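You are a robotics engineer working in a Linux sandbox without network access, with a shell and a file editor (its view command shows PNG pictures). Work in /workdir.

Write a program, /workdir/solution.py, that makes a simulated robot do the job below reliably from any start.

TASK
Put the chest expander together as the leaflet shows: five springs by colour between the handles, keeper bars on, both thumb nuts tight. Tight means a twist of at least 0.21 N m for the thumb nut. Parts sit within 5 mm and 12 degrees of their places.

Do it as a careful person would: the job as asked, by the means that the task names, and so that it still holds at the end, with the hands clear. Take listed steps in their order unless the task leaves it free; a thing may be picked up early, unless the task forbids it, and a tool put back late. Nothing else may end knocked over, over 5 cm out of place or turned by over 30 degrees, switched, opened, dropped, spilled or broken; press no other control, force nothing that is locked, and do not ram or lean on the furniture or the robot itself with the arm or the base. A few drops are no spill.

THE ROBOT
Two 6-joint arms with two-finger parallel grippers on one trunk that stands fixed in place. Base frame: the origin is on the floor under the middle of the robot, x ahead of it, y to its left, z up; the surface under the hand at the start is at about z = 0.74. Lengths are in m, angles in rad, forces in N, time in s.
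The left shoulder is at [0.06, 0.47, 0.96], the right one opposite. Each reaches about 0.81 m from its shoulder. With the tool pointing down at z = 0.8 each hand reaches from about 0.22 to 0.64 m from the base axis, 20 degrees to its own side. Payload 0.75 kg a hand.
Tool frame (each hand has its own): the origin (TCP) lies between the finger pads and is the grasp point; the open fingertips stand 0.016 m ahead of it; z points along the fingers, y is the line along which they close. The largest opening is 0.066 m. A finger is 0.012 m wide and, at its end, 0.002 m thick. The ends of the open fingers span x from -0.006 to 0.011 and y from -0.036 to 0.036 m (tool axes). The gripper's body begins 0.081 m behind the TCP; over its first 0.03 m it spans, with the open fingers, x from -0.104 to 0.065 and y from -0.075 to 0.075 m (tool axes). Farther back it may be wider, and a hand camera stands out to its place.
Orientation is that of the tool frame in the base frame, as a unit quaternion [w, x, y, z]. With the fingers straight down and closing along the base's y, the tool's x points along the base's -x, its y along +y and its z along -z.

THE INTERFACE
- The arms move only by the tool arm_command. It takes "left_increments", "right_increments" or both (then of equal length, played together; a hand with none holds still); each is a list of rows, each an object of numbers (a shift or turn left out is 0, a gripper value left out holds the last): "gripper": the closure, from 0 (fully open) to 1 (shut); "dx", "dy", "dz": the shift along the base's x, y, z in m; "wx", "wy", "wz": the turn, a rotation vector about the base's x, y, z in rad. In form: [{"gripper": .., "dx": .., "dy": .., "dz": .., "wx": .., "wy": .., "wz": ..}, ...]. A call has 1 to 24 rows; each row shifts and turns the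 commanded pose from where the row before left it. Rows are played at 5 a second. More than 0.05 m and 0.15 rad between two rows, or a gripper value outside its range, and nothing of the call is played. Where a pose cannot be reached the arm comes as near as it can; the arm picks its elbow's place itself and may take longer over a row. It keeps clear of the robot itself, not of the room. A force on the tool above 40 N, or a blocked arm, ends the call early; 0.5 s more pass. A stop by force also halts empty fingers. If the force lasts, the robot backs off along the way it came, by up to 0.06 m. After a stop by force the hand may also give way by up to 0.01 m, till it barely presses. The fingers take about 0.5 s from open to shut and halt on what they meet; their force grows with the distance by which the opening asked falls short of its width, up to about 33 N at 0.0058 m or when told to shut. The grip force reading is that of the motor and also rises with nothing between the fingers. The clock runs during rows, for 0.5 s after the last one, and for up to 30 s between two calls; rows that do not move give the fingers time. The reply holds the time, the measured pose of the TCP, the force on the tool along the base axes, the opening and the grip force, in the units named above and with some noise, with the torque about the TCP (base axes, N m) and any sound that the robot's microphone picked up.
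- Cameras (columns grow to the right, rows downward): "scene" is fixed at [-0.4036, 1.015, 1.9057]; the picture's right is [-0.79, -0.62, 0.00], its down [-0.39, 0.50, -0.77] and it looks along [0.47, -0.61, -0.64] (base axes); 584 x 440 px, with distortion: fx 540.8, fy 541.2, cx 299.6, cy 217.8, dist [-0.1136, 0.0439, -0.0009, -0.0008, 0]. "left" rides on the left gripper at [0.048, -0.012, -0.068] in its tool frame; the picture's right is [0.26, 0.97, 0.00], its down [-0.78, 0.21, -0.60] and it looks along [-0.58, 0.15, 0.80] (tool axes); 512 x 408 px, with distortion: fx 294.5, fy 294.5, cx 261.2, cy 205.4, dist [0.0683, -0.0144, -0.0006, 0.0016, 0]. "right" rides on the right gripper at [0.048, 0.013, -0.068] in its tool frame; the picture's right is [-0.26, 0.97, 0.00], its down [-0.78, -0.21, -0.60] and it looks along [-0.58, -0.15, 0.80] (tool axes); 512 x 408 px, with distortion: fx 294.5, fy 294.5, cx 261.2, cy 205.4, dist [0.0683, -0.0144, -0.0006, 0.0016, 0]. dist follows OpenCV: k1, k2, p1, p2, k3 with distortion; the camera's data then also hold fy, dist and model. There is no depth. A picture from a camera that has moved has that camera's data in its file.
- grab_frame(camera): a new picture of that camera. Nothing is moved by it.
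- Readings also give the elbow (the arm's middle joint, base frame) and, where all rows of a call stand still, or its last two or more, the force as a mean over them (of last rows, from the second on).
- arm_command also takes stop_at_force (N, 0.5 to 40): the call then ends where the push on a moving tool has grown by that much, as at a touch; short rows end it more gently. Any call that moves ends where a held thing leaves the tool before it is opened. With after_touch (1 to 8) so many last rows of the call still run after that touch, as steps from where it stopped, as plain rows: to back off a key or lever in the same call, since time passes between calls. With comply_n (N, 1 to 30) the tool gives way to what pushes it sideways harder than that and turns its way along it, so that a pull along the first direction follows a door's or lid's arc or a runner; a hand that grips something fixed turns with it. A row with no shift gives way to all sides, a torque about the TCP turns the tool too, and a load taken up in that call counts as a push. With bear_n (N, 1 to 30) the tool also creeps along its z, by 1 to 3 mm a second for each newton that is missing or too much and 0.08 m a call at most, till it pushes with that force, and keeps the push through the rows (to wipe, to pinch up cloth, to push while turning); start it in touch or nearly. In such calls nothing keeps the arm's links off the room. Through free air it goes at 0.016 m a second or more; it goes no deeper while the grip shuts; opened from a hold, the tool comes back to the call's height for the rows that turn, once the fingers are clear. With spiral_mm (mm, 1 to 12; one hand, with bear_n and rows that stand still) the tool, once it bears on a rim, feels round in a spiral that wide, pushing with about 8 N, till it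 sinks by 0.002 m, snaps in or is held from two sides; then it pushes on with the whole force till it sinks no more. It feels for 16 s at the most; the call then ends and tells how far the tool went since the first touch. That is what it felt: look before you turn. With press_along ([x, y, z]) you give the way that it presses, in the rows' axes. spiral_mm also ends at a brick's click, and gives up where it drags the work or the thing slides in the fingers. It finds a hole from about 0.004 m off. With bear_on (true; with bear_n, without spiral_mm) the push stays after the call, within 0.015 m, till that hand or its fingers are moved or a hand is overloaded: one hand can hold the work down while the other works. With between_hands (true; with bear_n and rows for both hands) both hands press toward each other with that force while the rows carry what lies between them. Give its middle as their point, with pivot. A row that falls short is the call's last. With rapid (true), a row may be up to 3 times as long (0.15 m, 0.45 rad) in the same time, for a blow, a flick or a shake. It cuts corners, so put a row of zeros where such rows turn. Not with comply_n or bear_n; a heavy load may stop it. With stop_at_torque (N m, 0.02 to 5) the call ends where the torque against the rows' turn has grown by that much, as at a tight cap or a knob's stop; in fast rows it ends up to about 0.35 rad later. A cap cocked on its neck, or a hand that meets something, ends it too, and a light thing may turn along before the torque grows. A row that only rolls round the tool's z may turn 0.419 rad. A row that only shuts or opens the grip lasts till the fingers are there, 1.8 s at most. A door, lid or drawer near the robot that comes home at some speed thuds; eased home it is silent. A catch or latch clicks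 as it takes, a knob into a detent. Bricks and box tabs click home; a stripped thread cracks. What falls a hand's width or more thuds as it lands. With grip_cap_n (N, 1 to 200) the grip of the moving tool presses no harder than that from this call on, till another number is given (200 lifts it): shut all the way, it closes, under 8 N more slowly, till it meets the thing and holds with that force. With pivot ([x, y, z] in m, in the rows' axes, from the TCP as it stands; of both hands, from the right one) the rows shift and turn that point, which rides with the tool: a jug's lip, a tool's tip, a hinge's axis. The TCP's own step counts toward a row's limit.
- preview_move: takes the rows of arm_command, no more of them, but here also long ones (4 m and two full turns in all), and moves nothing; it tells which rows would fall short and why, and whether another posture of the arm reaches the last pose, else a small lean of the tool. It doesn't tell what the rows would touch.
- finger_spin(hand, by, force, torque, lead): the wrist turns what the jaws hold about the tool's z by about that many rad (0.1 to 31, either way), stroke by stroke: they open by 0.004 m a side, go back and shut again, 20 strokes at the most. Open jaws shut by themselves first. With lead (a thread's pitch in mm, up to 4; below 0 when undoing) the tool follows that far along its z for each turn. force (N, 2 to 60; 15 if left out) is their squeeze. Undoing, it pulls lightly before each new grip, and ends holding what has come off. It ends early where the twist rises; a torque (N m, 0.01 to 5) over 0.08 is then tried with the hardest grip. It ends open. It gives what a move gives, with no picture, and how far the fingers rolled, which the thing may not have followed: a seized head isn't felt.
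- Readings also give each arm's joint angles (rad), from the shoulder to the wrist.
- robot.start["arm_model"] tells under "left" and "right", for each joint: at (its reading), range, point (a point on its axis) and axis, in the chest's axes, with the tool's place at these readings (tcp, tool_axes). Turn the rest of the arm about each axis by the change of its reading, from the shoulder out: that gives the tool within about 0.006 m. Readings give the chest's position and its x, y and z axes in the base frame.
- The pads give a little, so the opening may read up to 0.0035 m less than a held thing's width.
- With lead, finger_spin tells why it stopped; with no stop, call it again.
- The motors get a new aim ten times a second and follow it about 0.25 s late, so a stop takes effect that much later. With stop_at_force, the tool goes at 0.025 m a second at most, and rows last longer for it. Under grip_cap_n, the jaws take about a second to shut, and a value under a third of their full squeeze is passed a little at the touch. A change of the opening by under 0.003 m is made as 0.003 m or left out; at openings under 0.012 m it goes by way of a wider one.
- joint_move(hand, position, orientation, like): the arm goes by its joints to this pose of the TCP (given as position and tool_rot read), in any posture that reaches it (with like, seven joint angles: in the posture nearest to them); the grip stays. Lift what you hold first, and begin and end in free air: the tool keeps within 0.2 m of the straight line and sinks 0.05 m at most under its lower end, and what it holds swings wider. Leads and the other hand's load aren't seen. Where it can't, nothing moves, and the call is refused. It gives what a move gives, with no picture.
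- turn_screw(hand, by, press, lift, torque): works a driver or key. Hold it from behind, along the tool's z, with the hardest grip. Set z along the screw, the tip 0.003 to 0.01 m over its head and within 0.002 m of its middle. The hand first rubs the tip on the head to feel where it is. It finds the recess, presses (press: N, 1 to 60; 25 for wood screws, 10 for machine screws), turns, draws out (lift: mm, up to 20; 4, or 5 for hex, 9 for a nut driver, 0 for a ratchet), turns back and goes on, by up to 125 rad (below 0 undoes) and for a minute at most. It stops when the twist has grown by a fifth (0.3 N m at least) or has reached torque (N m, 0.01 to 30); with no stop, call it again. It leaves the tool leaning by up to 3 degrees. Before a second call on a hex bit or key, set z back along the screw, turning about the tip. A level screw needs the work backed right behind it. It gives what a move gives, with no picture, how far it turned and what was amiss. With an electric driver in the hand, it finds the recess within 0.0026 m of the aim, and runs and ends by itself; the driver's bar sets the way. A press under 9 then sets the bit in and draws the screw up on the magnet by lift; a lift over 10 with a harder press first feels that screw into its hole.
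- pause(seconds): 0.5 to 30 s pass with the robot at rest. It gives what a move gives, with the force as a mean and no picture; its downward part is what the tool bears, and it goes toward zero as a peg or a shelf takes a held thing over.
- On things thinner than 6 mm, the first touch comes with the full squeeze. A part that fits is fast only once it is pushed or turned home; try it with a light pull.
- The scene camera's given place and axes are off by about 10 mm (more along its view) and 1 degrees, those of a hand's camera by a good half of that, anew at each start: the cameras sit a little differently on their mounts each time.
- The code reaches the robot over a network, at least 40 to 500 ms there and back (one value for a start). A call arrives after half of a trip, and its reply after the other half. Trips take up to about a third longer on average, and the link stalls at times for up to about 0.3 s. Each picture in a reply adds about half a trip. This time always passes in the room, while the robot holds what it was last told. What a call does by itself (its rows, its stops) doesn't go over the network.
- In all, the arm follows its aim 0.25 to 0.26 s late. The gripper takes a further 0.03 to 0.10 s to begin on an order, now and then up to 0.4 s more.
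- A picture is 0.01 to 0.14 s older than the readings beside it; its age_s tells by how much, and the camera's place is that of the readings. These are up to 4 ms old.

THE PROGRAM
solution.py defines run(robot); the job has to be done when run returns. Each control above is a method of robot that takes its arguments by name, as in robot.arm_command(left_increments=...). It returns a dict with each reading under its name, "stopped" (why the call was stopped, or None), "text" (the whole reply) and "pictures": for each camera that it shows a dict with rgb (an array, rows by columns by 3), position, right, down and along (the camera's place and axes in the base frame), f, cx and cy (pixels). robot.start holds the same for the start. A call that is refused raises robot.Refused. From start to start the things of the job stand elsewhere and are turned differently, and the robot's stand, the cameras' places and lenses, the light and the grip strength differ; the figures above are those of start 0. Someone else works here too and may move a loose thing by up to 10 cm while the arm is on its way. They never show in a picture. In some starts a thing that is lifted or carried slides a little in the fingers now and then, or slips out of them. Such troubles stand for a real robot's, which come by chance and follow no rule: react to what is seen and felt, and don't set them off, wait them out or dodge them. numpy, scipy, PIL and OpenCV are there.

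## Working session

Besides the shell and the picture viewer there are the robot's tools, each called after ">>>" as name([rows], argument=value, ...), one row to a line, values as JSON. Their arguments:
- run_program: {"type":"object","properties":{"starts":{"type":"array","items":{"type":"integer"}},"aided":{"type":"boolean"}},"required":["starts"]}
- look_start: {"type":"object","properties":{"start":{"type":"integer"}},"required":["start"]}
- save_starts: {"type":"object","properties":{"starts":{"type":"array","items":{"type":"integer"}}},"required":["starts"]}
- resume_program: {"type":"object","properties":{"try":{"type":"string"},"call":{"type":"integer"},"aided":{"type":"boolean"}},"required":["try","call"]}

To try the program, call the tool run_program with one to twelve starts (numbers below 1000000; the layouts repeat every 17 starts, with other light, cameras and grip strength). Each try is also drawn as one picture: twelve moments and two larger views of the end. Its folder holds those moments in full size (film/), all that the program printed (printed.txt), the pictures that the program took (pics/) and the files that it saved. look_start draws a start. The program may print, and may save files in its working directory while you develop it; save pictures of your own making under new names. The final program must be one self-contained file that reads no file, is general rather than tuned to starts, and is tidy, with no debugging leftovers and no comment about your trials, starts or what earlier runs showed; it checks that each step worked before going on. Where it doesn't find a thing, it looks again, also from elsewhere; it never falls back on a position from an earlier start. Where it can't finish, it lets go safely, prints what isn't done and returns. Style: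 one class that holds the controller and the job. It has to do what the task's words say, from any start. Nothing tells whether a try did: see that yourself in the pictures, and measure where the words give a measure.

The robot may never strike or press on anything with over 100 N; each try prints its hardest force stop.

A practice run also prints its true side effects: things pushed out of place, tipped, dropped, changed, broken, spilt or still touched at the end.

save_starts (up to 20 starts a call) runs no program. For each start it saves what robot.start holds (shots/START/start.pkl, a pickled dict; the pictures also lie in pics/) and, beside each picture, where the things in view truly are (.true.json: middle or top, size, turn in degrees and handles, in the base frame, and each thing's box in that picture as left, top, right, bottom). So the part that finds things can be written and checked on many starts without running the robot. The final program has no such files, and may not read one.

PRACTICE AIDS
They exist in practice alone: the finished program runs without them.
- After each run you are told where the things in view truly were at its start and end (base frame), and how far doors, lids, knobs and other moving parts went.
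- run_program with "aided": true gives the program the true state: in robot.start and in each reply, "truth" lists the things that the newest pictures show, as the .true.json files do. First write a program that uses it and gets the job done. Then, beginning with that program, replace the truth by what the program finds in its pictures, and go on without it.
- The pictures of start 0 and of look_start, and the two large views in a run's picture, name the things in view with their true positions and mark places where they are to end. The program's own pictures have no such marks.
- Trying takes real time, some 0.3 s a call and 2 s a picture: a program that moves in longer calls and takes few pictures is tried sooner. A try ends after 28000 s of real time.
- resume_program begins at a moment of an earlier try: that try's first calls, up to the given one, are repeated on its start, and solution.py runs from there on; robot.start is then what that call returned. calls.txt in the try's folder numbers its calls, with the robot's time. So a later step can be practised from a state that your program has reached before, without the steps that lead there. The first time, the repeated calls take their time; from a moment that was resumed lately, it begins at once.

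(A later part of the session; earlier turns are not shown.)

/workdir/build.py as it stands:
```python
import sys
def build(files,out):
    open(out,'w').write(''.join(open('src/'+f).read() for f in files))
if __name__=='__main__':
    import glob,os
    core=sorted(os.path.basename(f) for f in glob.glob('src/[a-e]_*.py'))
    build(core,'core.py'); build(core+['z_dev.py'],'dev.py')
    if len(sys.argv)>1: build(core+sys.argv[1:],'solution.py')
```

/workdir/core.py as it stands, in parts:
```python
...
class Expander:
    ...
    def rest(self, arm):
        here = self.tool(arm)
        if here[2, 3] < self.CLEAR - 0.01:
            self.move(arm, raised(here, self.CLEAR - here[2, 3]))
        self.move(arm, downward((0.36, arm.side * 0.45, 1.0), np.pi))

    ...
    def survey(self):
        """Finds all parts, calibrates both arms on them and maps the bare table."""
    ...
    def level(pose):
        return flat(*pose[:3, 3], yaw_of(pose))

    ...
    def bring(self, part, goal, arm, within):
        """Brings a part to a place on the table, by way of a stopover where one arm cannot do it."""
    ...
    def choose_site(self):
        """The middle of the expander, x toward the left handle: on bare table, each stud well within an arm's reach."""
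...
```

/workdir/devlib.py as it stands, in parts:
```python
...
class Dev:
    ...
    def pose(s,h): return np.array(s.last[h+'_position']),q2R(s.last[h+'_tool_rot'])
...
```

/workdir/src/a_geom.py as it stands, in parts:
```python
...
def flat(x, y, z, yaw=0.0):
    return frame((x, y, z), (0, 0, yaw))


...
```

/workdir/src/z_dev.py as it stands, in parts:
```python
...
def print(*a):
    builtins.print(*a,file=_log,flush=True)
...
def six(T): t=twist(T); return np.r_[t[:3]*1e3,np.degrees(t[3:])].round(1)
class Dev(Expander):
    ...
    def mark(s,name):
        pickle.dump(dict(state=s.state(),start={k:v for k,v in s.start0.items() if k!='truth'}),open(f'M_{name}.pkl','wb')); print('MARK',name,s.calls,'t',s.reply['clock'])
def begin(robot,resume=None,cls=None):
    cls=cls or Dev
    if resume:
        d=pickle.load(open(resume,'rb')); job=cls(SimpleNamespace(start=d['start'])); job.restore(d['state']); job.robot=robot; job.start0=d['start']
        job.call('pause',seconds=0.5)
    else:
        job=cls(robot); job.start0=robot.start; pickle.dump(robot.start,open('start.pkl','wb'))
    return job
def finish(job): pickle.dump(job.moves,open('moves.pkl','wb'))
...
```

```bash
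cd /workdir && cat src/c_motion.py src/d_survey.py
```

```text
    # ---------------------------------------------------------------------------------- moving

    def call(self, control, **arguments):
        reply = self.absorb(getattr(self.robot, control)(**arguments))
        if reply["stopped"]:
            for arm in self.arms:
                if arm.name + "_increments" in arguments:
                    arm.aim = arm.joints
        return reply

    def reach(self, arm, goal, near=None, elbow=0.5):
        """The joint readings that put the tool truly at the goal, or None if the arm cannot take that pose well."""
        bearing = -np.arctan2(*(goal[:3, 3] - arm.points[1])[1::-1])
        seed = near if near is not None else np.array([bearing, 0, 1.2, 0, 1.4, bearing + yaw_of(goal) + np.pi])
        joints = solve(arm, frame(-arm.shift) @ goal, seed + arm.offsets)
        if joints is None:
            return None
        joints = joints - arm.offsets
        joints[5] = wrap(joints[5])
        inside = (joints > arm.limits[:, 0] + 0.06).all() and (joints < arm.limits[:, 1] - 0.06).all()
        return joints if inside and joints[2] > elbow and abs(joints[3]) < 1.5 and joints[4] > 0.25 else None

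    def move(self, arm, goal, pace=1.0, touch=False):
        target = self.reach(arm, goal, elbow=0.3)
        if target is None:
            raise RuntimeError(f"the {arm.name} hand cannot reach {goal[:3, 3].round(2)}")
        return self.drive(arm, target - arm.play * np.exp(-np.abs(target - arm.joints) / 0.03), pace, touch)

    def drive(self, arm, target, pace=1.0, touch=False):
        """Takes the tool along a straight line to these joint readings, aiming past each joint's friction."""
        start = arm.joints
        begin, end = chain(arm, start)[0], chain(arm, target)[0]
        span = max(np.linalg.norm(end[:3, 3] - begin[:3, 3]) / 0.04, np.abs(target - start).max() / 0.11)
        count = int(np.ceil(1.5 * span / pace + 1e-6))
        rows, before, aim = [], start, chain(arm, arm.aim)[0]
        for share in 0.5 - 0.5 * np.cos(np.pi * np.arange(1, count + 1) / count):
            joints = start + share * (target - start)
            on_line = frame((begin + share * (end - begin))[:3, 3], chain(arm, joints)[0][:3, :3])
            straight = solve(arm, on_line, joints)
            joints = straight if straight is not None and straight[2] > 0.3 else joints
            sense = np.sign(joints - before) * (np.abs(joints - start) > 0.001)
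            before, arm.aim = joints, joints + arm.bias + arm.band * sense
            rows += self.rows(aim, chain(arm, arm.aim)[0])
            aim = chain(arm, arm.aim)[0]
        for first in range(0, len(rows), 24):
            if self.call("arm_command", **{arm.name + "_increments": rows[first:first + 24]})["stopped"]:
                return False
        if not touch:
            error, far = target - arm.joints, np.abs(target - start).max() > 0.1
            arm.bias = arm.bias + error * (0.9 if far else 0.45)
            arm.band = np.clip(arm.band + error * sense * (0.03 if far else 0.15), 0.5 * self.BAND, 1.6 * self.BAND)
        return True

    @staticmethod
    def rows(begin, end):
        change = np.r_[end[:3, 3] - begin[:3, 3], twist(end @ inverse(begin))[3:]]
        count = int(max(np.linalg.norm(change[:3]) / 0.049, np.linalg.norm(change[3:]) / 0.148)) + 1
        return [dict(zip(("dx", "dy", "dz", "wx", "wy", "wz"), map(float, change / count))) for _ in range(count)]

    def miss(self, arm, goal, points=((0, 0, 0.012),)):
        """How far these points of the tool are from where the goal would put them."""
        return carry(self.tool(arm), points) - carry(goal, points)

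    def nudge(self, arm, goal, points=((0, 0, 0.012),), touch=False, pace=1.0):
        """A small correction. A heavy joint takes part only if it gains more than its sticking costs."""
        tool, twists = self.tool(arm), self.tool_rates(arm)[:, arm.at_offsets]
        weights = np.array([1, 1, 0.5]) / np.sqrt(len(points))
        rates = np.vstack([(twists[:3] + np.cross(twists[3:].T, point).T) * weights[:, None]
                           for point in carry(tool, points)] + [0.04 * twists[3:]])
        gap = np.r_[(-self.miss(arm, goal, points) * weights).ravel(), 0.04 * twist(goal @ inverse(tool))[3:]]
        options = []
        for heavy in itertools.product((0, 1), repeat=3):
            used = np.array(heavy + (1, 1, 1))
            change = np.linalg.lstsq(rates * used, gap, rcond=None)[0]
            cost = np.square(gap - rates @ change).sum() + np.square(rates * used * 0.0025).sum()
            options.append((cost, heavy, change))
        return self.drive(arm, arm.joints + min(options)[2], pace, touch)

    def settle(self, arm, goal, within, points=((0, 0, 0.012),), height=0.0012, tries=10):
        """Corrects the pose until the points are close enough to their places, sideways and in height."""
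        for _ in range(tries):
            miss = self.miss(arm, goal, points)
            if np.linalg.norm(miss[:, :2], axis=1).max() < within and abs(miss[0, 2]) < height:
                return True
            self.nudge(arm, goal, points)
        return False

    def grip(self, arm, width, **options):
        closure = float(np.clip(1 - width / self.OPEN, 0, 1))
        self.call("arm_command", **{arm.name + "_increments": [{"gripper": closure}]}, **options)

    def look(self, arm, *wanted):
        """Takes a picture at rest and learns from it. Tells whether all wanted parts were made out."""
        self.call("pause", seconds=0.5)
        view = self.develop(arm, self.robot.grab_frame(camera=arm.name)["pictures"][arm.name])
        self.view = view
        return self.study(view, wanted)

    def viewpoint(self, arm, spot, distance, yaw=np.pi):
        """A tool pose within reach from which the camera has the spot above the middle of its picture."""
        for tilt, swing in itertools.product((0, 0.25, 0.5), (0, 0.4, -0.4, 0.8, -0.8)):
            pose = downward((0, 0, 0), yaw + swing, tilt)
            pose = frame(spot - carry(pose @ arm.mount, distance * np.array([0, -0.28, 0.96]))) @ pose
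            if self.reach(arm, pose) is not None:
                return pose
        return None

    def travel(self, arm, goal, pace=1.0):
        """Goes to a pose at a height that clears everything on the table."""
        here = self.tool(arm)
        if np.linalg.norm((goal - here)[:2, 3]) > 0.03 or np.linalg.norm(twist(inverse(here) @ goal)[3:]) > 0.3:
            self.make_room(arm, goal)
            for pose in here, goal:
                if pose[2, 3] < self.CLEAR - 0.01:
                    self.move(arm, raised(pose, self.CLEAR - pose[2, 3]), pace)
        return self.move(arm, goal, pace)

    def make_room(self, arm, goal):
        """Sends the other hand to its side if it is in the way."""
        other = self.other(arm)
        if min(arm.side * (pose[1, 3] - self.tool(other)[1, 3]) for pose in (goal, self.tool(arm))) < 0.3:
            self.rest(other)

    def rest(self, arm):
        here = self.tool(arm)
        if here[2, 3] < self.CLEAR - 0.01:
            self.move(arm, raised(here, self.CLEAR - here[2, 3]))
        self.move(arm, downward((0.36, arm.side * 0.45, 1.0), np.pi))

    # ---------------------------------------------------------------------------- the overview

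    def survey(self):
        """Finds all parts, calibrates both arms on them and maps the bare table."""
        for arm in self.arms:
            self.grip(arm, self.OPEN)
            self.rest(arm)
        views = []

        def look_from(arm, pose, parts):
            if pose is not None:
                self.travel(arm, pose)
                self.look(arm, *parts)
                views.append((arm, arm.joints, SimpleNamespace(image=self.view.image, valid=self.view.valid, lens=arm.lens)))

        lots = self.handles + self.keepers + self.nuts, self.springs
        for arm, board, parts in zip(self.arms, self.boards, lots):
            for x, y, z in itertools.product((0.33, 0.42, 0.25), (0.35, 0.25, 0.45), (1.08, 1.0)):
                if board.pose is None:
                    look_from(arm, downward((x, arm.side * y, z), np.pi), [board])
            if board.pose is None:
                raise RuntimeError(f"the {board.name} is not to be seen")
            for x, y, distance, swing in ((0, 0, 0.38, 0), (-0.04, 0.05, 0.3, 0.5), (0.02, 0, 0.3, -0.5),
                                          (-0.05, -0.17, 0.36, 0), (-0.1, -0.3, 0.42, -0.2)):
                spot = board.pose[:3, 3] + (x, arm.side * y, 0)
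                look_from(arm, self.viewpoint(arm, spot, distance, np.pi + arm.side * swing), [board] + parts)
        for part in self.parts:
            if part.pose is None:
                self.find(part)
        self.map_table(views)

    def find(self, part, near=None):
        """Seeks a part afresh, first about where it was last seen, then over both halves of the table."""
        self.forget(part, None)
        spots = [near] * 2 if near is not None else []
        middle = (self.boards[0].pose[:3, 3] + self.boards[1].pose[:3, 3]) / 2
        side = -1 if part in self.springs else 1
        spots += [middle + (x, half * y, 0) for half in (side, -side) for y in (0.33, 0.13, 0.48) for x in (-0.07, 0.08)]
        for k, spot in enumerate(spots):
            arm = self.left if spot[1] > middle[1] else self.right
            arm = self.other(arm) if arm.part else arm
            pose = self.viewpoint(arm, spot, 0.3, np.pi + (0.35 if k % 2 else -0.35))
            if pose is not None:
                self.grip(arm, self.OPEN)
                self.travel(arm, pose)
                if self.look(arm, part):
                    return
        raise RuntimeError(f"a {part.name} is not to be seen")

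    @staticmethod
    def footprint(parts, poses=None, margin=0.0):
        """The cells of the map that these parts cover."""
        cells = np.zeros(MAP_SIZE[::-1], np.uint8)
        for part, pose in zip(parts, poses or [part.pose for part in parts]):
            (x0, y0, _), (x1, y1, _) = part.model.low - margin, part.model.high + margin
            corners = carry(pose, [(x0, y0, 0), (x1, y0, 0), (x1, y1, 0), (x0, y1, 0)])[:, :2]
            cv2.fillConvexPoly(cells, np.rint((corners - MAP_CORNER) / MAP_PITCH).astype(np.int32), 1)
        return cells > 0

    def map_table(self, views):
        """Marks the cells that have the table's own colour, or that only a part or a board covers."""
        covered = self.footprint(self.parts, margin=0.012)
        around = self.footprint(self.boards, margin=0.05) & ~covered
        votes = np.zeros(covered.shape)
        for arm, joints, view in views:
            camera = frame(arm.shift) @ chain(arm, joints + arm.offsets)[0] @ arm.mount
            view.image = cv2.GaussianBlur(view.image, (0, 0), 1.2)
            image, valid = from_above(view, camera, TABLE, MAP_CORNER, MAP_SIZE, MAP_PITCH)
            if (valid & around).sum() > 200:
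                ratio = np.log(image.clip(5) / np.median(image[valid & around], axis=0))
                alike = (np.ptp(ratio, axis=2) < 0.17) & (np.abs(ratio.mean(2) + 0.05) < 0.45)
                votes += valid * np.where(alike, 1.5, -1)
        bare = cv2.morphologyEx((votes > 0).astype(np.uint8), cv2.MORPH_OPEN, np.ones((3, 3)))
        count, labels = cv2.connectedComponents(bare)
        bare = np.isin(labels, [k for k in range(1, count) if (labels[around] == k).sum() > 50])
        hull = np.zeros(bare.shape, np.uint8)
        cv2.fillConvexPoly(hull, cv2.convexHull(np.argwhere(bare | self.footprint(self.boards))[:, ::-1].astype(np.int32)), 1)
        self.table = cv2.morphologyEx((bare | covered).astype(np.uint8), cv2.MORPH_CLOSE, np.ones((5, 5))) & hull > 0
```

```bash
cd /workdir && cat src/e_handle.py src/z_dev.py src/x1.py
```

```text
    # ------------------------------------------------------------------- taking and laying down

    @staticmethod
    def level(pose):
        return flat(*pose[:3, 3], yaw_of(pose))

    def grasp_frame(self, part):
        """The part's pose as the holds are reckoned from it: a spring's roll does not count."""
        if part not in self.springs:
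            return part.pose
        return self.level(part.pose) @ frame(rotation=(0, -np.arcsin(part.pose[2, 0]), 0))

    @staticmethod
    def alike(part, pose):
        """All poses in which the part would lie just as in this one."""
        return [pose @ flat(0, 0, 0, yaw) for yaw in np.arange(0, 6.2, part.period or np.pi / 6)]

    def crowded(self, part, tool, width):
        """Whether the opened fingers would meet another part."""
        points = np.array([(x * (1 + rise / 25), side * (width / 2 + thick * (0.002 + rise * 4.5e-4)), 0.016 - rise * 1e-3)
                           for x in (-0.004, 0.003, 0.01) for side in (1, -1) for thick in (0, 1) for rise in (0, 6, 12, 20, 30)])
        return any(inside(other.model, carry(inverse(other.pose) @ tool, points), 5e-4) for other in self.parts
                   if other is not part and other not in self.boards and other.pose is not None and not other.holder)

    def ways(self, arm, part, start, goal):
        """The cost of each hold for carrying a part from start to goal, and the goal's best form for it."""
        poses = np.array([hold.pose for hold in part.model.holds])
        goals = self.alike(part, goal)
        there = np.array([strain(arm, goal @ poses) for goal in goals])
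        costs = np.array([hold.cost for hold in part.model.holds]) + strain(arm, start @ poses) + there.min(0)
        return costs, [goals[k] for k in there.argmin(0)]

    def best_way(self, part, goal, arms, suits=lambda hold: True):
        """Arm, hold and goal for one carry, or None if no single arm can do it."""
        start, options = self.grasp_frame(part), []
        for arm in arms:
            costs, goals = self.ways(arm, part, start, goal)
            options += [(cost, arm, hold, end) for cost, hold, end in zip(costs, part.model.holds, goals)
                        if cost < np.inf and suits(hold)]
        for cost, arm, hold, end in sorted(options, key=lambda option: option[0]):
            if all(self.reach(arm, raised(pose @ hold.pose, rise), elbow=0.42) is not None
                   for pose in (start, end) for rise in (0, 0.08)) and not self.crowded(part, start @ hold.pose, hold.width + 0.008):
                return SimpleNamespace(cost=cost, arm=arm, hold=hold, goal=end)
        return None

    def free_poses(self, model, height, ignored, yaws, rank, margin, count=12):
        """For each heading, the best-ranked places where a model fits on the bare table."""
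        others = [part for part in self.parts if part not in ignored and part.pose is not None and not part.holder]
        free = (self.table & ~self.footprint(others, margin=margin)).astype(np.uint8)
        for yaw in yaws:
            (x0, y0, _), (x1, y1, _) = model.low, model.high
            corners = carry(flat(0, 0, 0, yaw), [(x0, y0, 0), (x1, y0, 0), (x1, y1, 0), (x0, y1, 0)])[:, :2] / MAP_PITCH
            half = int(np.abs(corners).max()) + 1
            kernel = cv2.fillConvexPoly(np.zeros((2 * half + 1,) * 2, np.uint8), np.rint(corners + half).astype(np.int32), 1)
            places = MAP_CORNER + MAP_PITCH * np.argwhere(cv2.erode(free, kernel, borderValue=0))[:, ::-1]
            for k in np.argsort(rank(places, yaw))[:count * 4:4]:
                yield flat(*places[k], height, yaw)

    def distance(self, arm, places):
        return np.linalg.norm(places - arm.points[1][:2], axis=-1)

    def stopover(self, part, goal, last):
        """A way to a free place from which the last arm can take the part on to its goal."""
        start = self.grasp_frame(part)
        first = min(self.arms, key=lambda arm: self.distance(arm, start[:2, 3]))
        padded = SimpleNamespace(low=part.model.low - 0.008, high=part.model.high + 0.008)
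        options = []
        for pose in self.free_poses(padded, TABLE + (0.0075 if part in self.springs else 0), [part],
                                    np.arange(0, part.period or 0.1, np.pi / 6),
                                    lambda places, yaw: np.maximum(np.maximum(self.distance(first, places), self.distance(last, places)), 0.5)
                                    + 0.05 * np.linalg.norm(places - start[:2, 3], axis=1), 0.015):
            options.append((self.ways(first, part, start, pose)[0].min() + self.ways(last, part, pose, goal)[0].min(), pose))
        for cost, pose in sorted(options, key=lambda option: option[0])[:8]:
            way = cost < np.inf and self.best_way(part, pose, [first])
            if way:
                return way
        raise RuntimeError(f"a {part.name} is out of reach")

    def pick(self, arm, part, hold, margin=0.006, within=0.001):
        """Takes a part by the given hold. False if it was not as expected or did not come along."""
        goal = self.grasp_frame(part) @ hold.pose
        self.grip(arm, self.OPEN)
        for rise in (0.08, 0.022):
            self.travel(arm, raised(goal, rise))
            if not self.look(arm, part):
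                self.travel(arm, raised(goal, 0.08))
                self.find(part, part.pose[:3, 3])
                return False
            before, goal = goal, self.grasp_frame(part) @ hold.pose
            if np.abs(twist(inverse(before) @ goal) / ([0.012] * 3 + [0.12] * 3)).max() > 1:
                return False
            self.grip(arm, hold.width + (0.024 if rise > 0.05 else 2 * margin))
        self.settle(arm, raised(goal, 0.018), 0.0015, height=0.003)
        self.move(arm, raised(goal, 0.003))
        self.settle(arm, goal, within, height=0.001, tries=5)
        self.grip(arm, 0.0)
        self.report("gripped", part, mm(arm.width), six(inverse(goal) @ self.tool(arm)))
        if not -0.005 < arm.width - hold.width < 0.003:
            self.grip(arm, hold.width + 2 * margin)
            self.shake([part], 0.003, 0.001)
            self.move(arm, raised(goal, 0.05))
            return False
        self.take_up(arm, part, hold)
        self.move(arm, raised(self.tool(arm), 0.035), pace=0.4)
        return self.still_held(arm)

    def take_up(self, arm, part, hold):
        """The shut fingers have centred the part and squared it to their faces."""
        off = twist(frame(-TIP) @ inverse(self.tool(arm)) @ self.grasp_frame(part) @ hold.pose @ frame(TIP))
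        pose = frame(TIP) @ step(-off * (0, 1, 0, 0, 0, part.period > 0)) @ frame(-TIP) @ inverse(self.tool(arm)) @ part.pose
        self.forget(part, pose)
        part.holder, arm.part, arm.hold = arm, part, hold
        self.slip(arm, 1.0)

    def slip(self, arm, amount):
        """Adds the doubt of a part that may have slid between the fingers."""
        part = arm.part
        lever = adjoint(inverse(part.pose) @ frame(TIP))
        self.doubt[part.at, part.at] += lever @ spread(0.001, 0.0004, 0.001, 0.03, 0.03, 0.012) @ lever.T * amount ** 2

    def still_held(self, arm):
        """Checks by the opening and by a picture that the part is in the hand, and learns how it sits there."""
        part = arm.part
        if arm.width > arm.hold.width - 0.006 and self.look(arm, part):
            self.report("held", part, mm(arm.width), six(part.pose @ arm.hold.pose))
            return True
        near = self.place(part)[:3, 3]
        self.grip(arm, self.OPEN)
        arm.part = None
        self.find(part, np.r_[near[:2], TABLE])
        return False

    def let_go(self, arm, margin=0.005):
        part = arm.part
        self.hand_over(part, None)
        self.grip(arm, arm.width + 2 * margin)
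        arm.part = None
        self.shake([part], 0.0008, 0.001)

    def lay(self, arm, goal, within=0.002):
        """Lays the held part on the table; goal() tells where."""
        part = arm.part
        self.travel(arm, raised(goal() @ inverse(part.pose), 0.04), pace=0.7)
        if not self.still_held(arm):
            return False
        points = carry(part.pose, [(0, part.model.low[1], 0), (0, part.model.high[1], 0)])
        self.move(arm, raised(goal() @ inverse(part.pose), 0.006), pace=0.5)
        self.settle(arm, raised(goal() @ inverse(part.pose), 0.002), within, points)
        self.nudge(arm, raised(goal() @ inverse(part.pose), -0.0015), points, touch=True)
        self.report("laid", part, six(inverse(goal()) @ self.place(part)), self.reply[arm.name + "_contact_force"])
        self.let_go(arm)
        self.rests(part, goal()[2, 3])
        self.move(arm, raised(self.tool(arm), 0.03), pace=0.5)
        self.grip(arm, self.OPEN)
        self.move(arm, raised(self.tool(arm), 0.05))
        seen = self.look(arm, part)
        self.report("lies", part, six(inverse(goal()) @ self.place(part)))
        return seen

    def rests(self, part, height):
        """Tells the filter that a part lies level at this height."""
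        self.shake([part], 0.0, 0.002)
        self.fuse(lambda: (part.pose, adjoint(inverse(part.pose)) @ self.place_rates(part)),
                  flat(*part.pose[:2, 3], height, yaw_of(part.pose)), spread(0, 0, 1 / 0.0002, 1 / 0.002, 1 / 0.002, 0))

    def off(self, part, goal):
        """How far the rim of a part is from where the goal would have it."""
        corners = np.array(list(itertools.product(*zip(part.model.low, part.model.high))))
        if not part.period:
            return np.linalg.norm(part.pose[:3, 3] - goal[:3, 3])
        return min(np.linalg.norm(carry(part.pose, corners) - carry(pose, corners), axis=1).max()
                   for pose in self.alike(part, goal))

    def bring(self, part, goal, arm, within):
        """Brings a part to a place on the table, by way of a stopover where one arm cannot do it."""
        for _ in range(8):
            if self.off(part, goal()) < within:
                return
            way = self.best_way(part, goal(), [arm])
            if way and way.cost < 1:
                turned = inverse(goal()) @ way.goal
                if self.pick(arm, part, way.hold):
                    self.lay(arm, lambda: goal() @ turned, min(within / 3, 0.002))
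            else:
                way = self.stopover(part, goal(), arm)
                self.report("stopover", part, way.arm.name, six(way.goal), way.hold.tilt, way.hold.lean)
                if self.pick(way.arm, part, way.hold):
                    self.lay(way.arm, lambda: way.goal)
        raise RuntimeError(f"a {part.name} could not be brought to its place")

    def choose_site(self):
        """The middle of the expander, x toward the left handle: on bare table, each stud well within an arm's reach."""
        outline_ = SimpleNamespace(low=np.array([-0.218, -0.066, 0]), high=np.array([0.218, 0.066, 0]))
        ignored = self.handles + self.keepers + self.nuts + self.springs

        def rank(places, yaw):
            half = 0.12 * np.array([np.cos(yaw), np.sin(yaw)])
            far = np.maximum(self.distance(self.left, places + half), self.distance(self.right, places - half))
            return np.maximum(far, 0.53) + 0.03 * abs(yaw - np.pi / 2) + 0.05 * far

        options = [(rank(pose[:2, 3], yaw_of(pose)) - 2 * margin, pose) for margin in (0.012, 0.008, 0.004)
                   for pose in self.free_poses(outline_, TABLE, ignored, np.radians(np.arange(30, 151, 3)), rank, margin, 1)]
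        if not options:
            raise RuntimeError("there is no room on the table")
        return min(options, key=lambda option: option[0])[1]

    def parking(self, part, arm):
        """A free place beside the work, well within an arm's reach."""
        def rank(places, yaw):
            aside = np.linalg.norm(places - self.site[:2, 3], axis=1)
            return np.abs(self.distance(arm, places) - 0.42) + 0.1 * aside + 10 * np.maximum(0.3 - aside, 0)

        padded = SimpleNamespace(low=part.model.low - 0.02, high=part.model.high + 0.02)
        return next(self.free_poses(padded, TABLE, [part], [np.pi / 2], rank, 0.01))

    def report(self, *args):
        pass



import pickle, time, traceback, builtins
_log=open('log.txt','w') if __name__!='dev' else None
def print(*a):
    builtins.print(*a,file=_log,flush=True)
np.set_printoptions(suppress=True, linewidth=220)
def overlay(job,view,scale=1):
    im=cv2.resize(np.clip(view.image,0,255).astype(np.uint8),None,fx=scale,fy=scale,interpolation=cv2.INTER_CUBIC)
    job.stage(view)
    for p in job.parts:
        if p.pose is None: continue
        T=inverse(job.camera(view.arm))@job.place(p); ch=outline(p.model,inverse(T)[:3,3]); P=carry(T,p.model.points[ch]); P=P[job.in_sight(view,P,view.things)]
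        for u in project(view,P): im[min(int((u[1]+.5)*scale),im.shape[0]-1),min(int((u[0]+.5)*scale),im.shape[1]-1)]=(0,255,0) if id(p) in view.fits else (255,0,255)
    return im
def mm(x): return (np.asarray(x)*1e3).round(1)
def six(T): t=twist(T); return np.r_[t[:3]*1e3,np.degrees(t[3:])].round(1)
class Dev(Expander):
    calls=0; looks=0; moves=None; keep=True
    def state(s):
        d={k:v for k,v in s.__dict__.items() if k not in('robot','view','moves','reply')}
        import io
        f=io.BytesIO(); p=pickle.Pickler(f); big={id(q.model):('model',i) for i,q in enumerate(s.parts)}; big.update({id(a.grid):('grid',i) for i,a in enumerate(s.arms)})
        p.persistent_id=lambda o: big.get(id(o)); p.dump(d); return f.getvalue()
    def restore(s,b):
        import io
        u=pickle.Unpickler(io.BytesIO(b)); u.persistent_load=lambda k: s.parts[k[1]].model if k[0]=='model' else s.arms[k[1]].grid
        s.__dict__.update(u.load())
    def call(s,control,**a):
        s.calls+=1; r=super().call(control,**a)
        if r['stopped']: print('  STOP',s.calls,r['stopped'][:200])
        if 'sound' in r['text'].lower() or 'heard' in r['text'].lower(): print('  SOUND',s.calls,[l for l in r['text'].split('\n') if 'sound' in l.lower() or 'heard' in l.lower()])
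        return r
    def drive(s,arm,target,*a,**k):
        q0=arm.joints; ok=super().drive(arm,target,*a,**k)
        if s.moves is None: s.moves=[]
        s.moves.append(dict(h=arm.name,q0=q0,q=arm.joints,aim=arm.aim,target=target,a=a,bias=arm.bias,band=arm.band,k=k,F=s.reply[arm.name+'_contact_force']))
        return ok
    def develop(s,arm,picture):
        s.calls+=1; s.looks+=1
        if s.keep: pickle.dump(dict(state=s.state(),arm=arm.name,picture=picture),open(f'L{s.calls:04d}.pkl','wb'))
        return super().develop(arm,picture)
    def study(s,v,wanted=()):
        ok=super().study(v,wanted)
        print(f'   L{s.calls}',v.arm.name[0],'ok' if ok else 'FAIL',' '.join(f"{'*' if p in wanted else ''}{p.name[:2]}"+(f"{v.fits[id(p)].support*100:.0f}/{getattr(v.fits[id(p)],'level','n')}" if id(p) in v.fits else '--') for p in s.parts if id(p) in v.fits or p in wanted))
        cv2.imwrite(f'L{s.calls:04d}.jpg',overlay(s,v)[...,::-1],[1,92]); return ok
    def report(s,what,part,*a): print(s.calls,what,part.name,*a)
    def mark(s,name):
        pickle.dump(dict(state=s.state(),start={k:v for k,v in s.start0.items() if k!='truth'}),open(f'M_{name}.pkl','wb')); print('MARK',name,s.calls,'t',s.reply['clock'])
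def begin(robot,resume=None,cls=None):
    cls=cls or Dev
    if resume:
        d=pickle.load(open(resume,'rb')); job=cls(SimpleNamespace(start=d['start'])); job.restore(d['state']); job.robot=robot; job.start0=d['start']
        job.call('pause',seconds=0.5)
    else:
        job=cls(robot); job.start0=robot.start; pickle.dump(robot.start,open('start.pkl','wb'))
    return job
def finish(job): pickle.dump(job.moves,open('moves.pkl','wb'))
def draw_map(s,extra=()):
    im=np.zeros(s.table.shape+(3,),np.uint8); im[s.table]=(120,120,120); im[s.footprint(s.boards)]=(200,180,130); im[s.footprint([p for p in s.parts if p not in s.boards and not p.holder])]=(255,60,60)
    for e in extra: im[e]=im[e]//2+np.array((30,100,127),np.uint8)
    for a in s.arms: cv2.circle(im,tuple(np.rint((a.points[1][:2]-MAP_CORNER)/MAP_PITCH).astype(int)),int(0.595/MAP_PITCH),(0,255,0),1)
    return im.transpose(1,0,2)[::-1,::-1]
def load(path):
    d=pickle.load(open(path,'rb')); st=d.get('start') or pickle.load(open(path.rsplit('/',1)[0]+'/start.pkl','rb'))
    job=Dev(SimpleNamespace(start=st)); job.restore(d['state']); job.keep=False; return job,d
def draw_map(s,extra=()):
    im=np.zeros(s.table.shape+(3,),np.uint8); im[s.table]=(120,120,120); im[s.footprint(s.boards)]=(200,180,130); im[s.footprint([p for p in s.parts if p not in s.boards and not p.holder])]=(255,60,60)
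    for e in extra: im[e]=(60,200,255)
    for a in s.arms: cv2.circle(im,tuple(np.rint((a.points[1][:2]-MAP_CORNER)/MAP_PITCH).astype(int)),int(0.595/MAP_PITCH),(0,255,0),1)
    return im.transpose(1,0,2)[::-1,::-1]
def run(robot):
    s=begin(robot); s.keep=False
    try:
        s.survey(); s.mark('survey'); cv2.imwrite('map.png',draw_map(s)[...,::-1])
    except Exception: traceback.print_exc()
    finish(s)
```

View /workdir/start0/pics/000_scene.png

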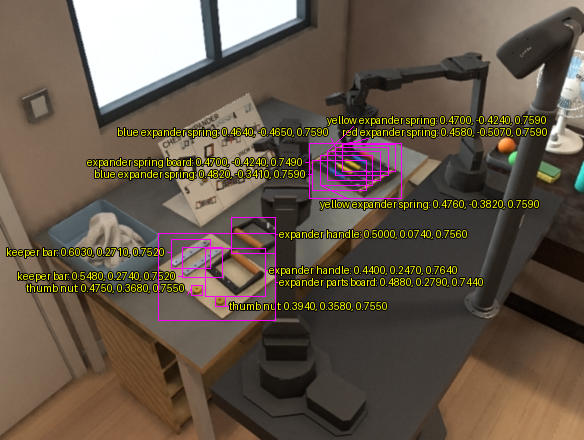

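```bash
cd /workdir && ls runs/009_start0 runs/009_start0/film | head -60; cat runs/009_start0/log.txt; ls shots/0 shots/0/pics; cat shots/0/pics/000_scene.true.json | head -c 5000
```

```text
runs/009_start0:
L0007.jpg
L0010.jpg
L0013.jpg
L0016.jpg
L0019.jpg
L0022.jpg
L0025.jpg
L0028.jpg
L0031.jpg
L0034.jpg
L0038.jpg
L0041.jpg
M_survey.pkl
calls.txt
film
film.png
log.txt
map.png
moves.pkl
pics
printed.txt
solution.py
start.pkl

runs/009_start0/film:
00_0s.png
01_6s.png
02_17s.png
03_24s.png
04_31s.png
05_43s.png
06_50s.png
07_60s.png
08_66s.png
09_74s.png
10_85s.png
11_86s.png
   L7 l ok *be99/n
   L10 l FAIL *be97/0 *ha94/n *ha-- *ke97/n *ke97/n *th93/n *th90/n
   L13 l FAIL *be99/0 *ha94/0 *ha-- *ke99/0 *ke96/0 *th94/0 *th83/0
   L16 l FAIL *be98/0 *ha95/0 *ha-- *ke98/0 *ke99/0 *th-- *th93/0
   L19 l ok *be99/0 *ha85/0 *ha93/n *ke86/0 *ke89/0 *th93/0 *th88/0
   L22 l FAIL *be100/0 *ha92/0 *ha90/0 *ke89/0 *ke92/0 *th-- *th--
   L25 r ok *da87/n
   L28 r FAIL *da82/0 *re84/n *bl83/n *bl82/n *ye86/n *ye--
   L31 r FAIL *da84/0 *re90/0 *bl89/0 *bl84/0 *ye88/0 *ye--
   L34 r ok *da93/0 *re89/0 *bl90/0 *bl79/0 *ye87/0 *ye89/n
   L38 r ok *da86/0 *re83/0 *bl75/0 *bl83/0 *ye85/0 *ye84/0
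   L41 r FAIL *da87/0 ha86/0 *re90/0 *bl72/0 *bl-- *ye71/0 *ye84/0
MARK survey 41 t 85.2
shots/0:
pics
start.pkl

shots/0/pics:
000_left.json
000_left.png
000_left.true.json
000_right.json
000_right.png
000_right.true.json
000_scene.json
000_scene.png
000_scene.true.json
{"time_s": 0.0, "things": [{"name": "expander handle", "centre": [0.5, 0.074, 0.756], "size": [0.11, 0.144, 0.033], "yaw": -95.0, "tilt": 0, "foot_top_z": [0.74, 0.773], "box": [231, 217, 275, 253]}, {"name": "expander handle", "centre": [0.44, 0.247, 0.764], "size": [0.11, 0.144, 0.033], "yaw": 82.0, "tilt": 0, "foot_top_z": [0.748, 0.781], "box": [205, 248, 265, 296]}, {"name": "yellow expander spring", "centre": [0.476, -0.382, 0.759], "size": [0.256, 0.016, 0.014], "yaw": -8.0, "tilt": 0, "foot_top_z": [0.752, 0.766], "box": [320, 155, 372, 185]}, {"name": "blue expander spring", "centre": [0.482, -0.341, 0.759], "size": [0.256, 0.016, 0.014], "yaw": -8.0, "tilt": 0, "foot_top_z": [0.752, 0.766], "box": [312, 160, 366, 190]}, {"name": "red expander spring", "centre": [0.458, -0.507, 0.759], "size": [0.256, 0.016, 0.014], "yaw": -8.0, "tilt": 0, "foot_top_z": [0.752, 0.766], "box": [342, 144, 395, 171]}, {"name": "blue expander spring", "centre": [0.464, -0.465, 0.759], "size": [0.256, 0.016, 0.014], "yaw": -8.0, "tilt": 0, "foot_top_z": [0.752, 0.766], "box": [335, 147, 388, 175]}, {"name": "yellow expander spring", "centre": [0.47, -0.424, 0.759], "size": [0.256, 0.016, 0.014], "yaw": -8.0, "tilt": 0, "foot_top_z": [0.752, 0.766], "box": [327, 151, 380, 180]}, {"name": "keeper bar", "centre": [0.548, 0.274, 0.752], "size": [0.02, 0.14, 0.009], "yaw": -4.0, "tilt": 0, "foot_top_z": [0.748, 0.757], "box": [182, 247, 222, 277]}, {"name": "keeper bar", "centre": [0.603, 0.271, 0.752], "size": [0.02, 0.14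, 0.009], "yaw": -4.0, "tilt": 0, "foot_top_z": [0.748, 0.757], "box": [171, 239, 210, 268]}, {"name": "thumb nut", "centre": [0.394, 0.358, 0.755], "size": [0.028, 0.028, 0.015], "yaw": -94.0, "tilt": 0, "foot_top_z": [0.748, 0.763], "box": [215, 296, 225, 306]}, {"name": "thumb nut", "centre": [0.475, 0.368, 0.755], "size": [0.028, 0.028, 0.015], "yaw": -136.0, "tilt": 0, "foot_top_z": [0.748, 0.763], "box": [191, 285, 202, 295]}, {"name": "expander parts board", "centre": [0.488, 0.279, 0.744], "size": [0.21, 0.29, 0.008], "yaw": -94.0, "tilt": 0, "foot_top_z": [0.74, 0.748], "box": [158, 233, 275, 320]}, {"name": "expander spring board", "centre": [0.47, -0.424, 0.749], "size": [0.21, 0.29, 0.018], "yaw": -98.0, "tilt": 0, "foot_top_z": [0.74, 0.758], "box": [309, 143, 401, 198]}]}
```

```bash
cd /workdir && cat > src/x2.py <<'EOF'
def run(robot):
    s=begin(robot); s.keep=True
    try:
        s.survey(); s.mark('survey')
        s.site=s.choose_site(); print('site',six(s.site))
        A,B=sorted(s.handles,key=lambda h:h.pose[2,3])
        s.handles=[A,B]
        s.bring(A,lambda: s.site@flat(0.12,0,0,np.pi),s.left,0.006); s.mark('A')
        s.bring(B,lambda: s.level(A.pose)@flat(0.24,0,0,np.pi),s.right,0.002); s.mark('B')
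        s.rest(s.right)
    except Exception: traceback.print_exc()
    finish(s)
EOF
python3 build.py z_dev.py x2.py
```

```text
(no output)
```

>>> run_program(starts=[0])

```text
start 0: the program ran to its end; ended at 309 s after 182 calls; force stops 0; side effects: none; picture: runs/010_start0/film.png
truly, at the start (base frame, m): expander handle middle [0.5, 0.074, 0.756], turned -95.0 degrees; expander handle middle [0.44, 0.247, 0.764], turned 82.0 degrees; yellow expander spring middle [0.476, -0.382, 0.759], turned -8.0 degrees; blue expander spring middle [0.482, -0.341, 0.759], turned -8.0 degrees; red expander spring middle [0.458, -0.507, 0.759], turned -8.0 degrees; blue expander spring middle [0.464, -0.465, 0.759], turned -8.0 degrees; yellow expander spring middle [0.47, -0.424, 0.759], turned -8.0 degrees; keeper bar middle [0.548, 0.274, 0.752], turned -4.0 degrees; keeper bar middle [0.603, 0.271, 0.752], turned -4.0 degrees; thumb nut middle [0.394, 0.358, 0.755], turned -94.0 degrees; thumb nut middle [0.475, 0.368, 0.755], turned -136.0 degrees; expander parts board middle [0.488, 0.279, 0.744], turned -94.0 degrees; expander spring board middle [0.47, -0.424, 0.749], turned -98.0 degrees
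truly, at the end (base frame, m): expander handle middle [0.371, 0.096, 0.756], turned -91.0 degrees; expander handle middle [0.367, -0.228, 0.756], turned 89.0 degrees; yellow expander spring middle [0.476, -0.382, 0.759], turned -8.0 degrees; blue expander spring middle [0.482, -0.341, 0.759], turned -8.0 degrees; red expander spring middle [0.458, -0.507, 0.759], turned -8.0 degrees; blue expander spring middle [0.464, -0.465, 0.759], turned -8.0 degrees; yellow expander spring middle [0.47, -0.424, 0.759], turned -8.0 degrees; keeper bar middle [0.548, 0.274, 0.752], turned -4.0 degrees; keeper bar middle [0.603, 0.271, 0.752], turned -4.0 degrees; thumb nut middle [0.394, 0.358, 0.755], turned -94.0 degrees; thumb nut middle [0.475, 0.368, 0.755], turned -136.0 degrees; expander spring board middle [0.47, -0.424, 0.749], turned -98.0 degrees; expander parts board middle [0.488, 0.279, 0.744], turned -94.0 degrees
```

```bash
cd /workdir && cat runs/010_start0/log.txt runs/010_start0/printed.txt
```

```text
   L7 l ok *be100/n
   L10 l FAIL *be97/0 *ha94/n *ha-- *ke98/n *ke97/n *th97/n *th92/n
   L13 l FAIL *be100/0 *ha94/0 *ha-- *ke98/0 *ke96/0 *th96/0 *th88/0
   L16 l FAIL *be96/0 *ha95/0 *ha-- *ke98/0 *ke99/0 *th-- *th88/0
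   L19 l ok *be100/0 *ha84/0 *ha93/n *ke88/0 *ke91/0 *th93/0 *th89/0
   L22 l FAIL *be100/0 *ha92/0 *ha88/0 *ke91/0 *ke93/0 *th-- *th--
   L25 r ok *da86/n
   L28 r FAIL *da81/0 *re87/n *bl86/n *bl84/n *ye84/n *ye--
   L31 r FAIL *da81/0 *re89/0 *bl88/0 *bl89/0 *ye81/0 *ye--
   L34 r ok *da94/0 *re89/0 *bl89/0 *bl80/0 *ye89/0 *ye87/n
   L38 r ok *da90/0 *re82/0 *bl73/0 *bl81/0 *ye79/0 *ye86/0
   L41 r ok *da87/0 ha86/0 *re80/0 *bl74/0 *bl64/2 *ye77/0 *ye65/0
MARK survey 41 t 84.8
site [372. -60. 740.   0.   0.  90.]
   L46 l ok ha98/0 *ha96/0 ke90/0 ke82/0
   L50 l ok ha95/0 *ha96/0
59 gripped handle 24.8 [ 0.2 -0.6  0.   0.3 -0.1  0.2]
   L62 l ok ha92/0 *ha94/0
62 held handle 24.8 [-0.3 -0.3 -0.5 -0.4 -0.1 -0. ]
   L67 l ok ha94/0 *ha93/0 ke87/0 ke81/0
67 held handle 24.8 [-0.2 -0.3 -0.6 -0.5 -0.1 -0. ]
72 laid handle [ 1.1  1.8  2.1  0.6 -0.4  0.1] [1.6, 0.8, 6.4]
   L78 l ok ha95/0 *ha96/0 ke94/0 ke90/1
78 lies handle [ 0.5  1.3  0.  -0.  -0.1  0. ]
MARK A 78 t 147.2
78 stopover handle left [372.   0. 740.   0.   0.  90.] 0 0
   L82 l ok *ha97/0 ke95/1 ke94/0 th97/0 th92/0
   L86 l ok *ha88/0 ke95/0 ke98/0 th92/0
91 gripped handle 23.2 [-0.2 -0.2  0.3 -0.2  0.   0.1]
   L94 l ok *ha91/0 ke96/0 ke90/0 th88/0
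94 held handle 23.2 [ 0.1  0.1 -0.4  0.7  0.4 -0.2]
   L99 l ok *ha89/0 ha93/0
99 held handle 23.2 [ 0.1  0.1 -0.4  0.6  0.5 -0.2]
103 laid handle [-2.6 -1.1  1.9 -0.5  0.5 -0. ] [1.6, -2.6, 4.3]
   L109 l ok *ha94/0 ha91/0
109 lies handle [-2.4 -1.   0.   0.   0.  -0.1]
   L115 r ok *ha88/0 ha94/0
   L119 r ok *ha90/0 ha95/0
128 gripped handle 23.2 [-0.6  0.6 -0.7  0.3  0.2 -0.1]
   L131 r ok *ha86/0 ha96/0
131 held handle 23.2 [ 0.5 -0.1  1.5 -0.3  0.1  0.2]
   L136 r ok *ha86/0
136 held handle 23.2 [ 0.5 -0.1  1.5 -0.3  0.1  0.2]
140 laid handle [ 1.9 -2.1  0.8 -0.6 -0.7  0.2] [1.4, 0.8, 1.2]
   L146 r ok *ha91/0
146 lies handle [ 0.9 -2.5 -0.1  0.  -0.1  0.1]
   L150 r ok *ha94/0 bl78/0
   L154 r ok *ha93/0
163 gripped handle 23.2 [-0.1  0.9  1.1 -0.2 -0.1  0. ]
   L166 r ok *ha92/0
166 held handle 23.2 [-0.2  0.1 -1.1  0.   0.5  0.1]
   L169 r ok *ha93/0
169 held handle 23.2 [-0.2  0.1 -1.1  0.   0.5  0.1]
175 laid handle [ 1.1 -1.   1.  -0.3 -0.4 -0.2] [-4.1, -3.0, 4.0]
   L181 r ok *ha96/0 bl72/0
181 lies handle [-1.2 -0.5 -0.   0.  -0.   0. ]
MARK B 181 t 304.5
```

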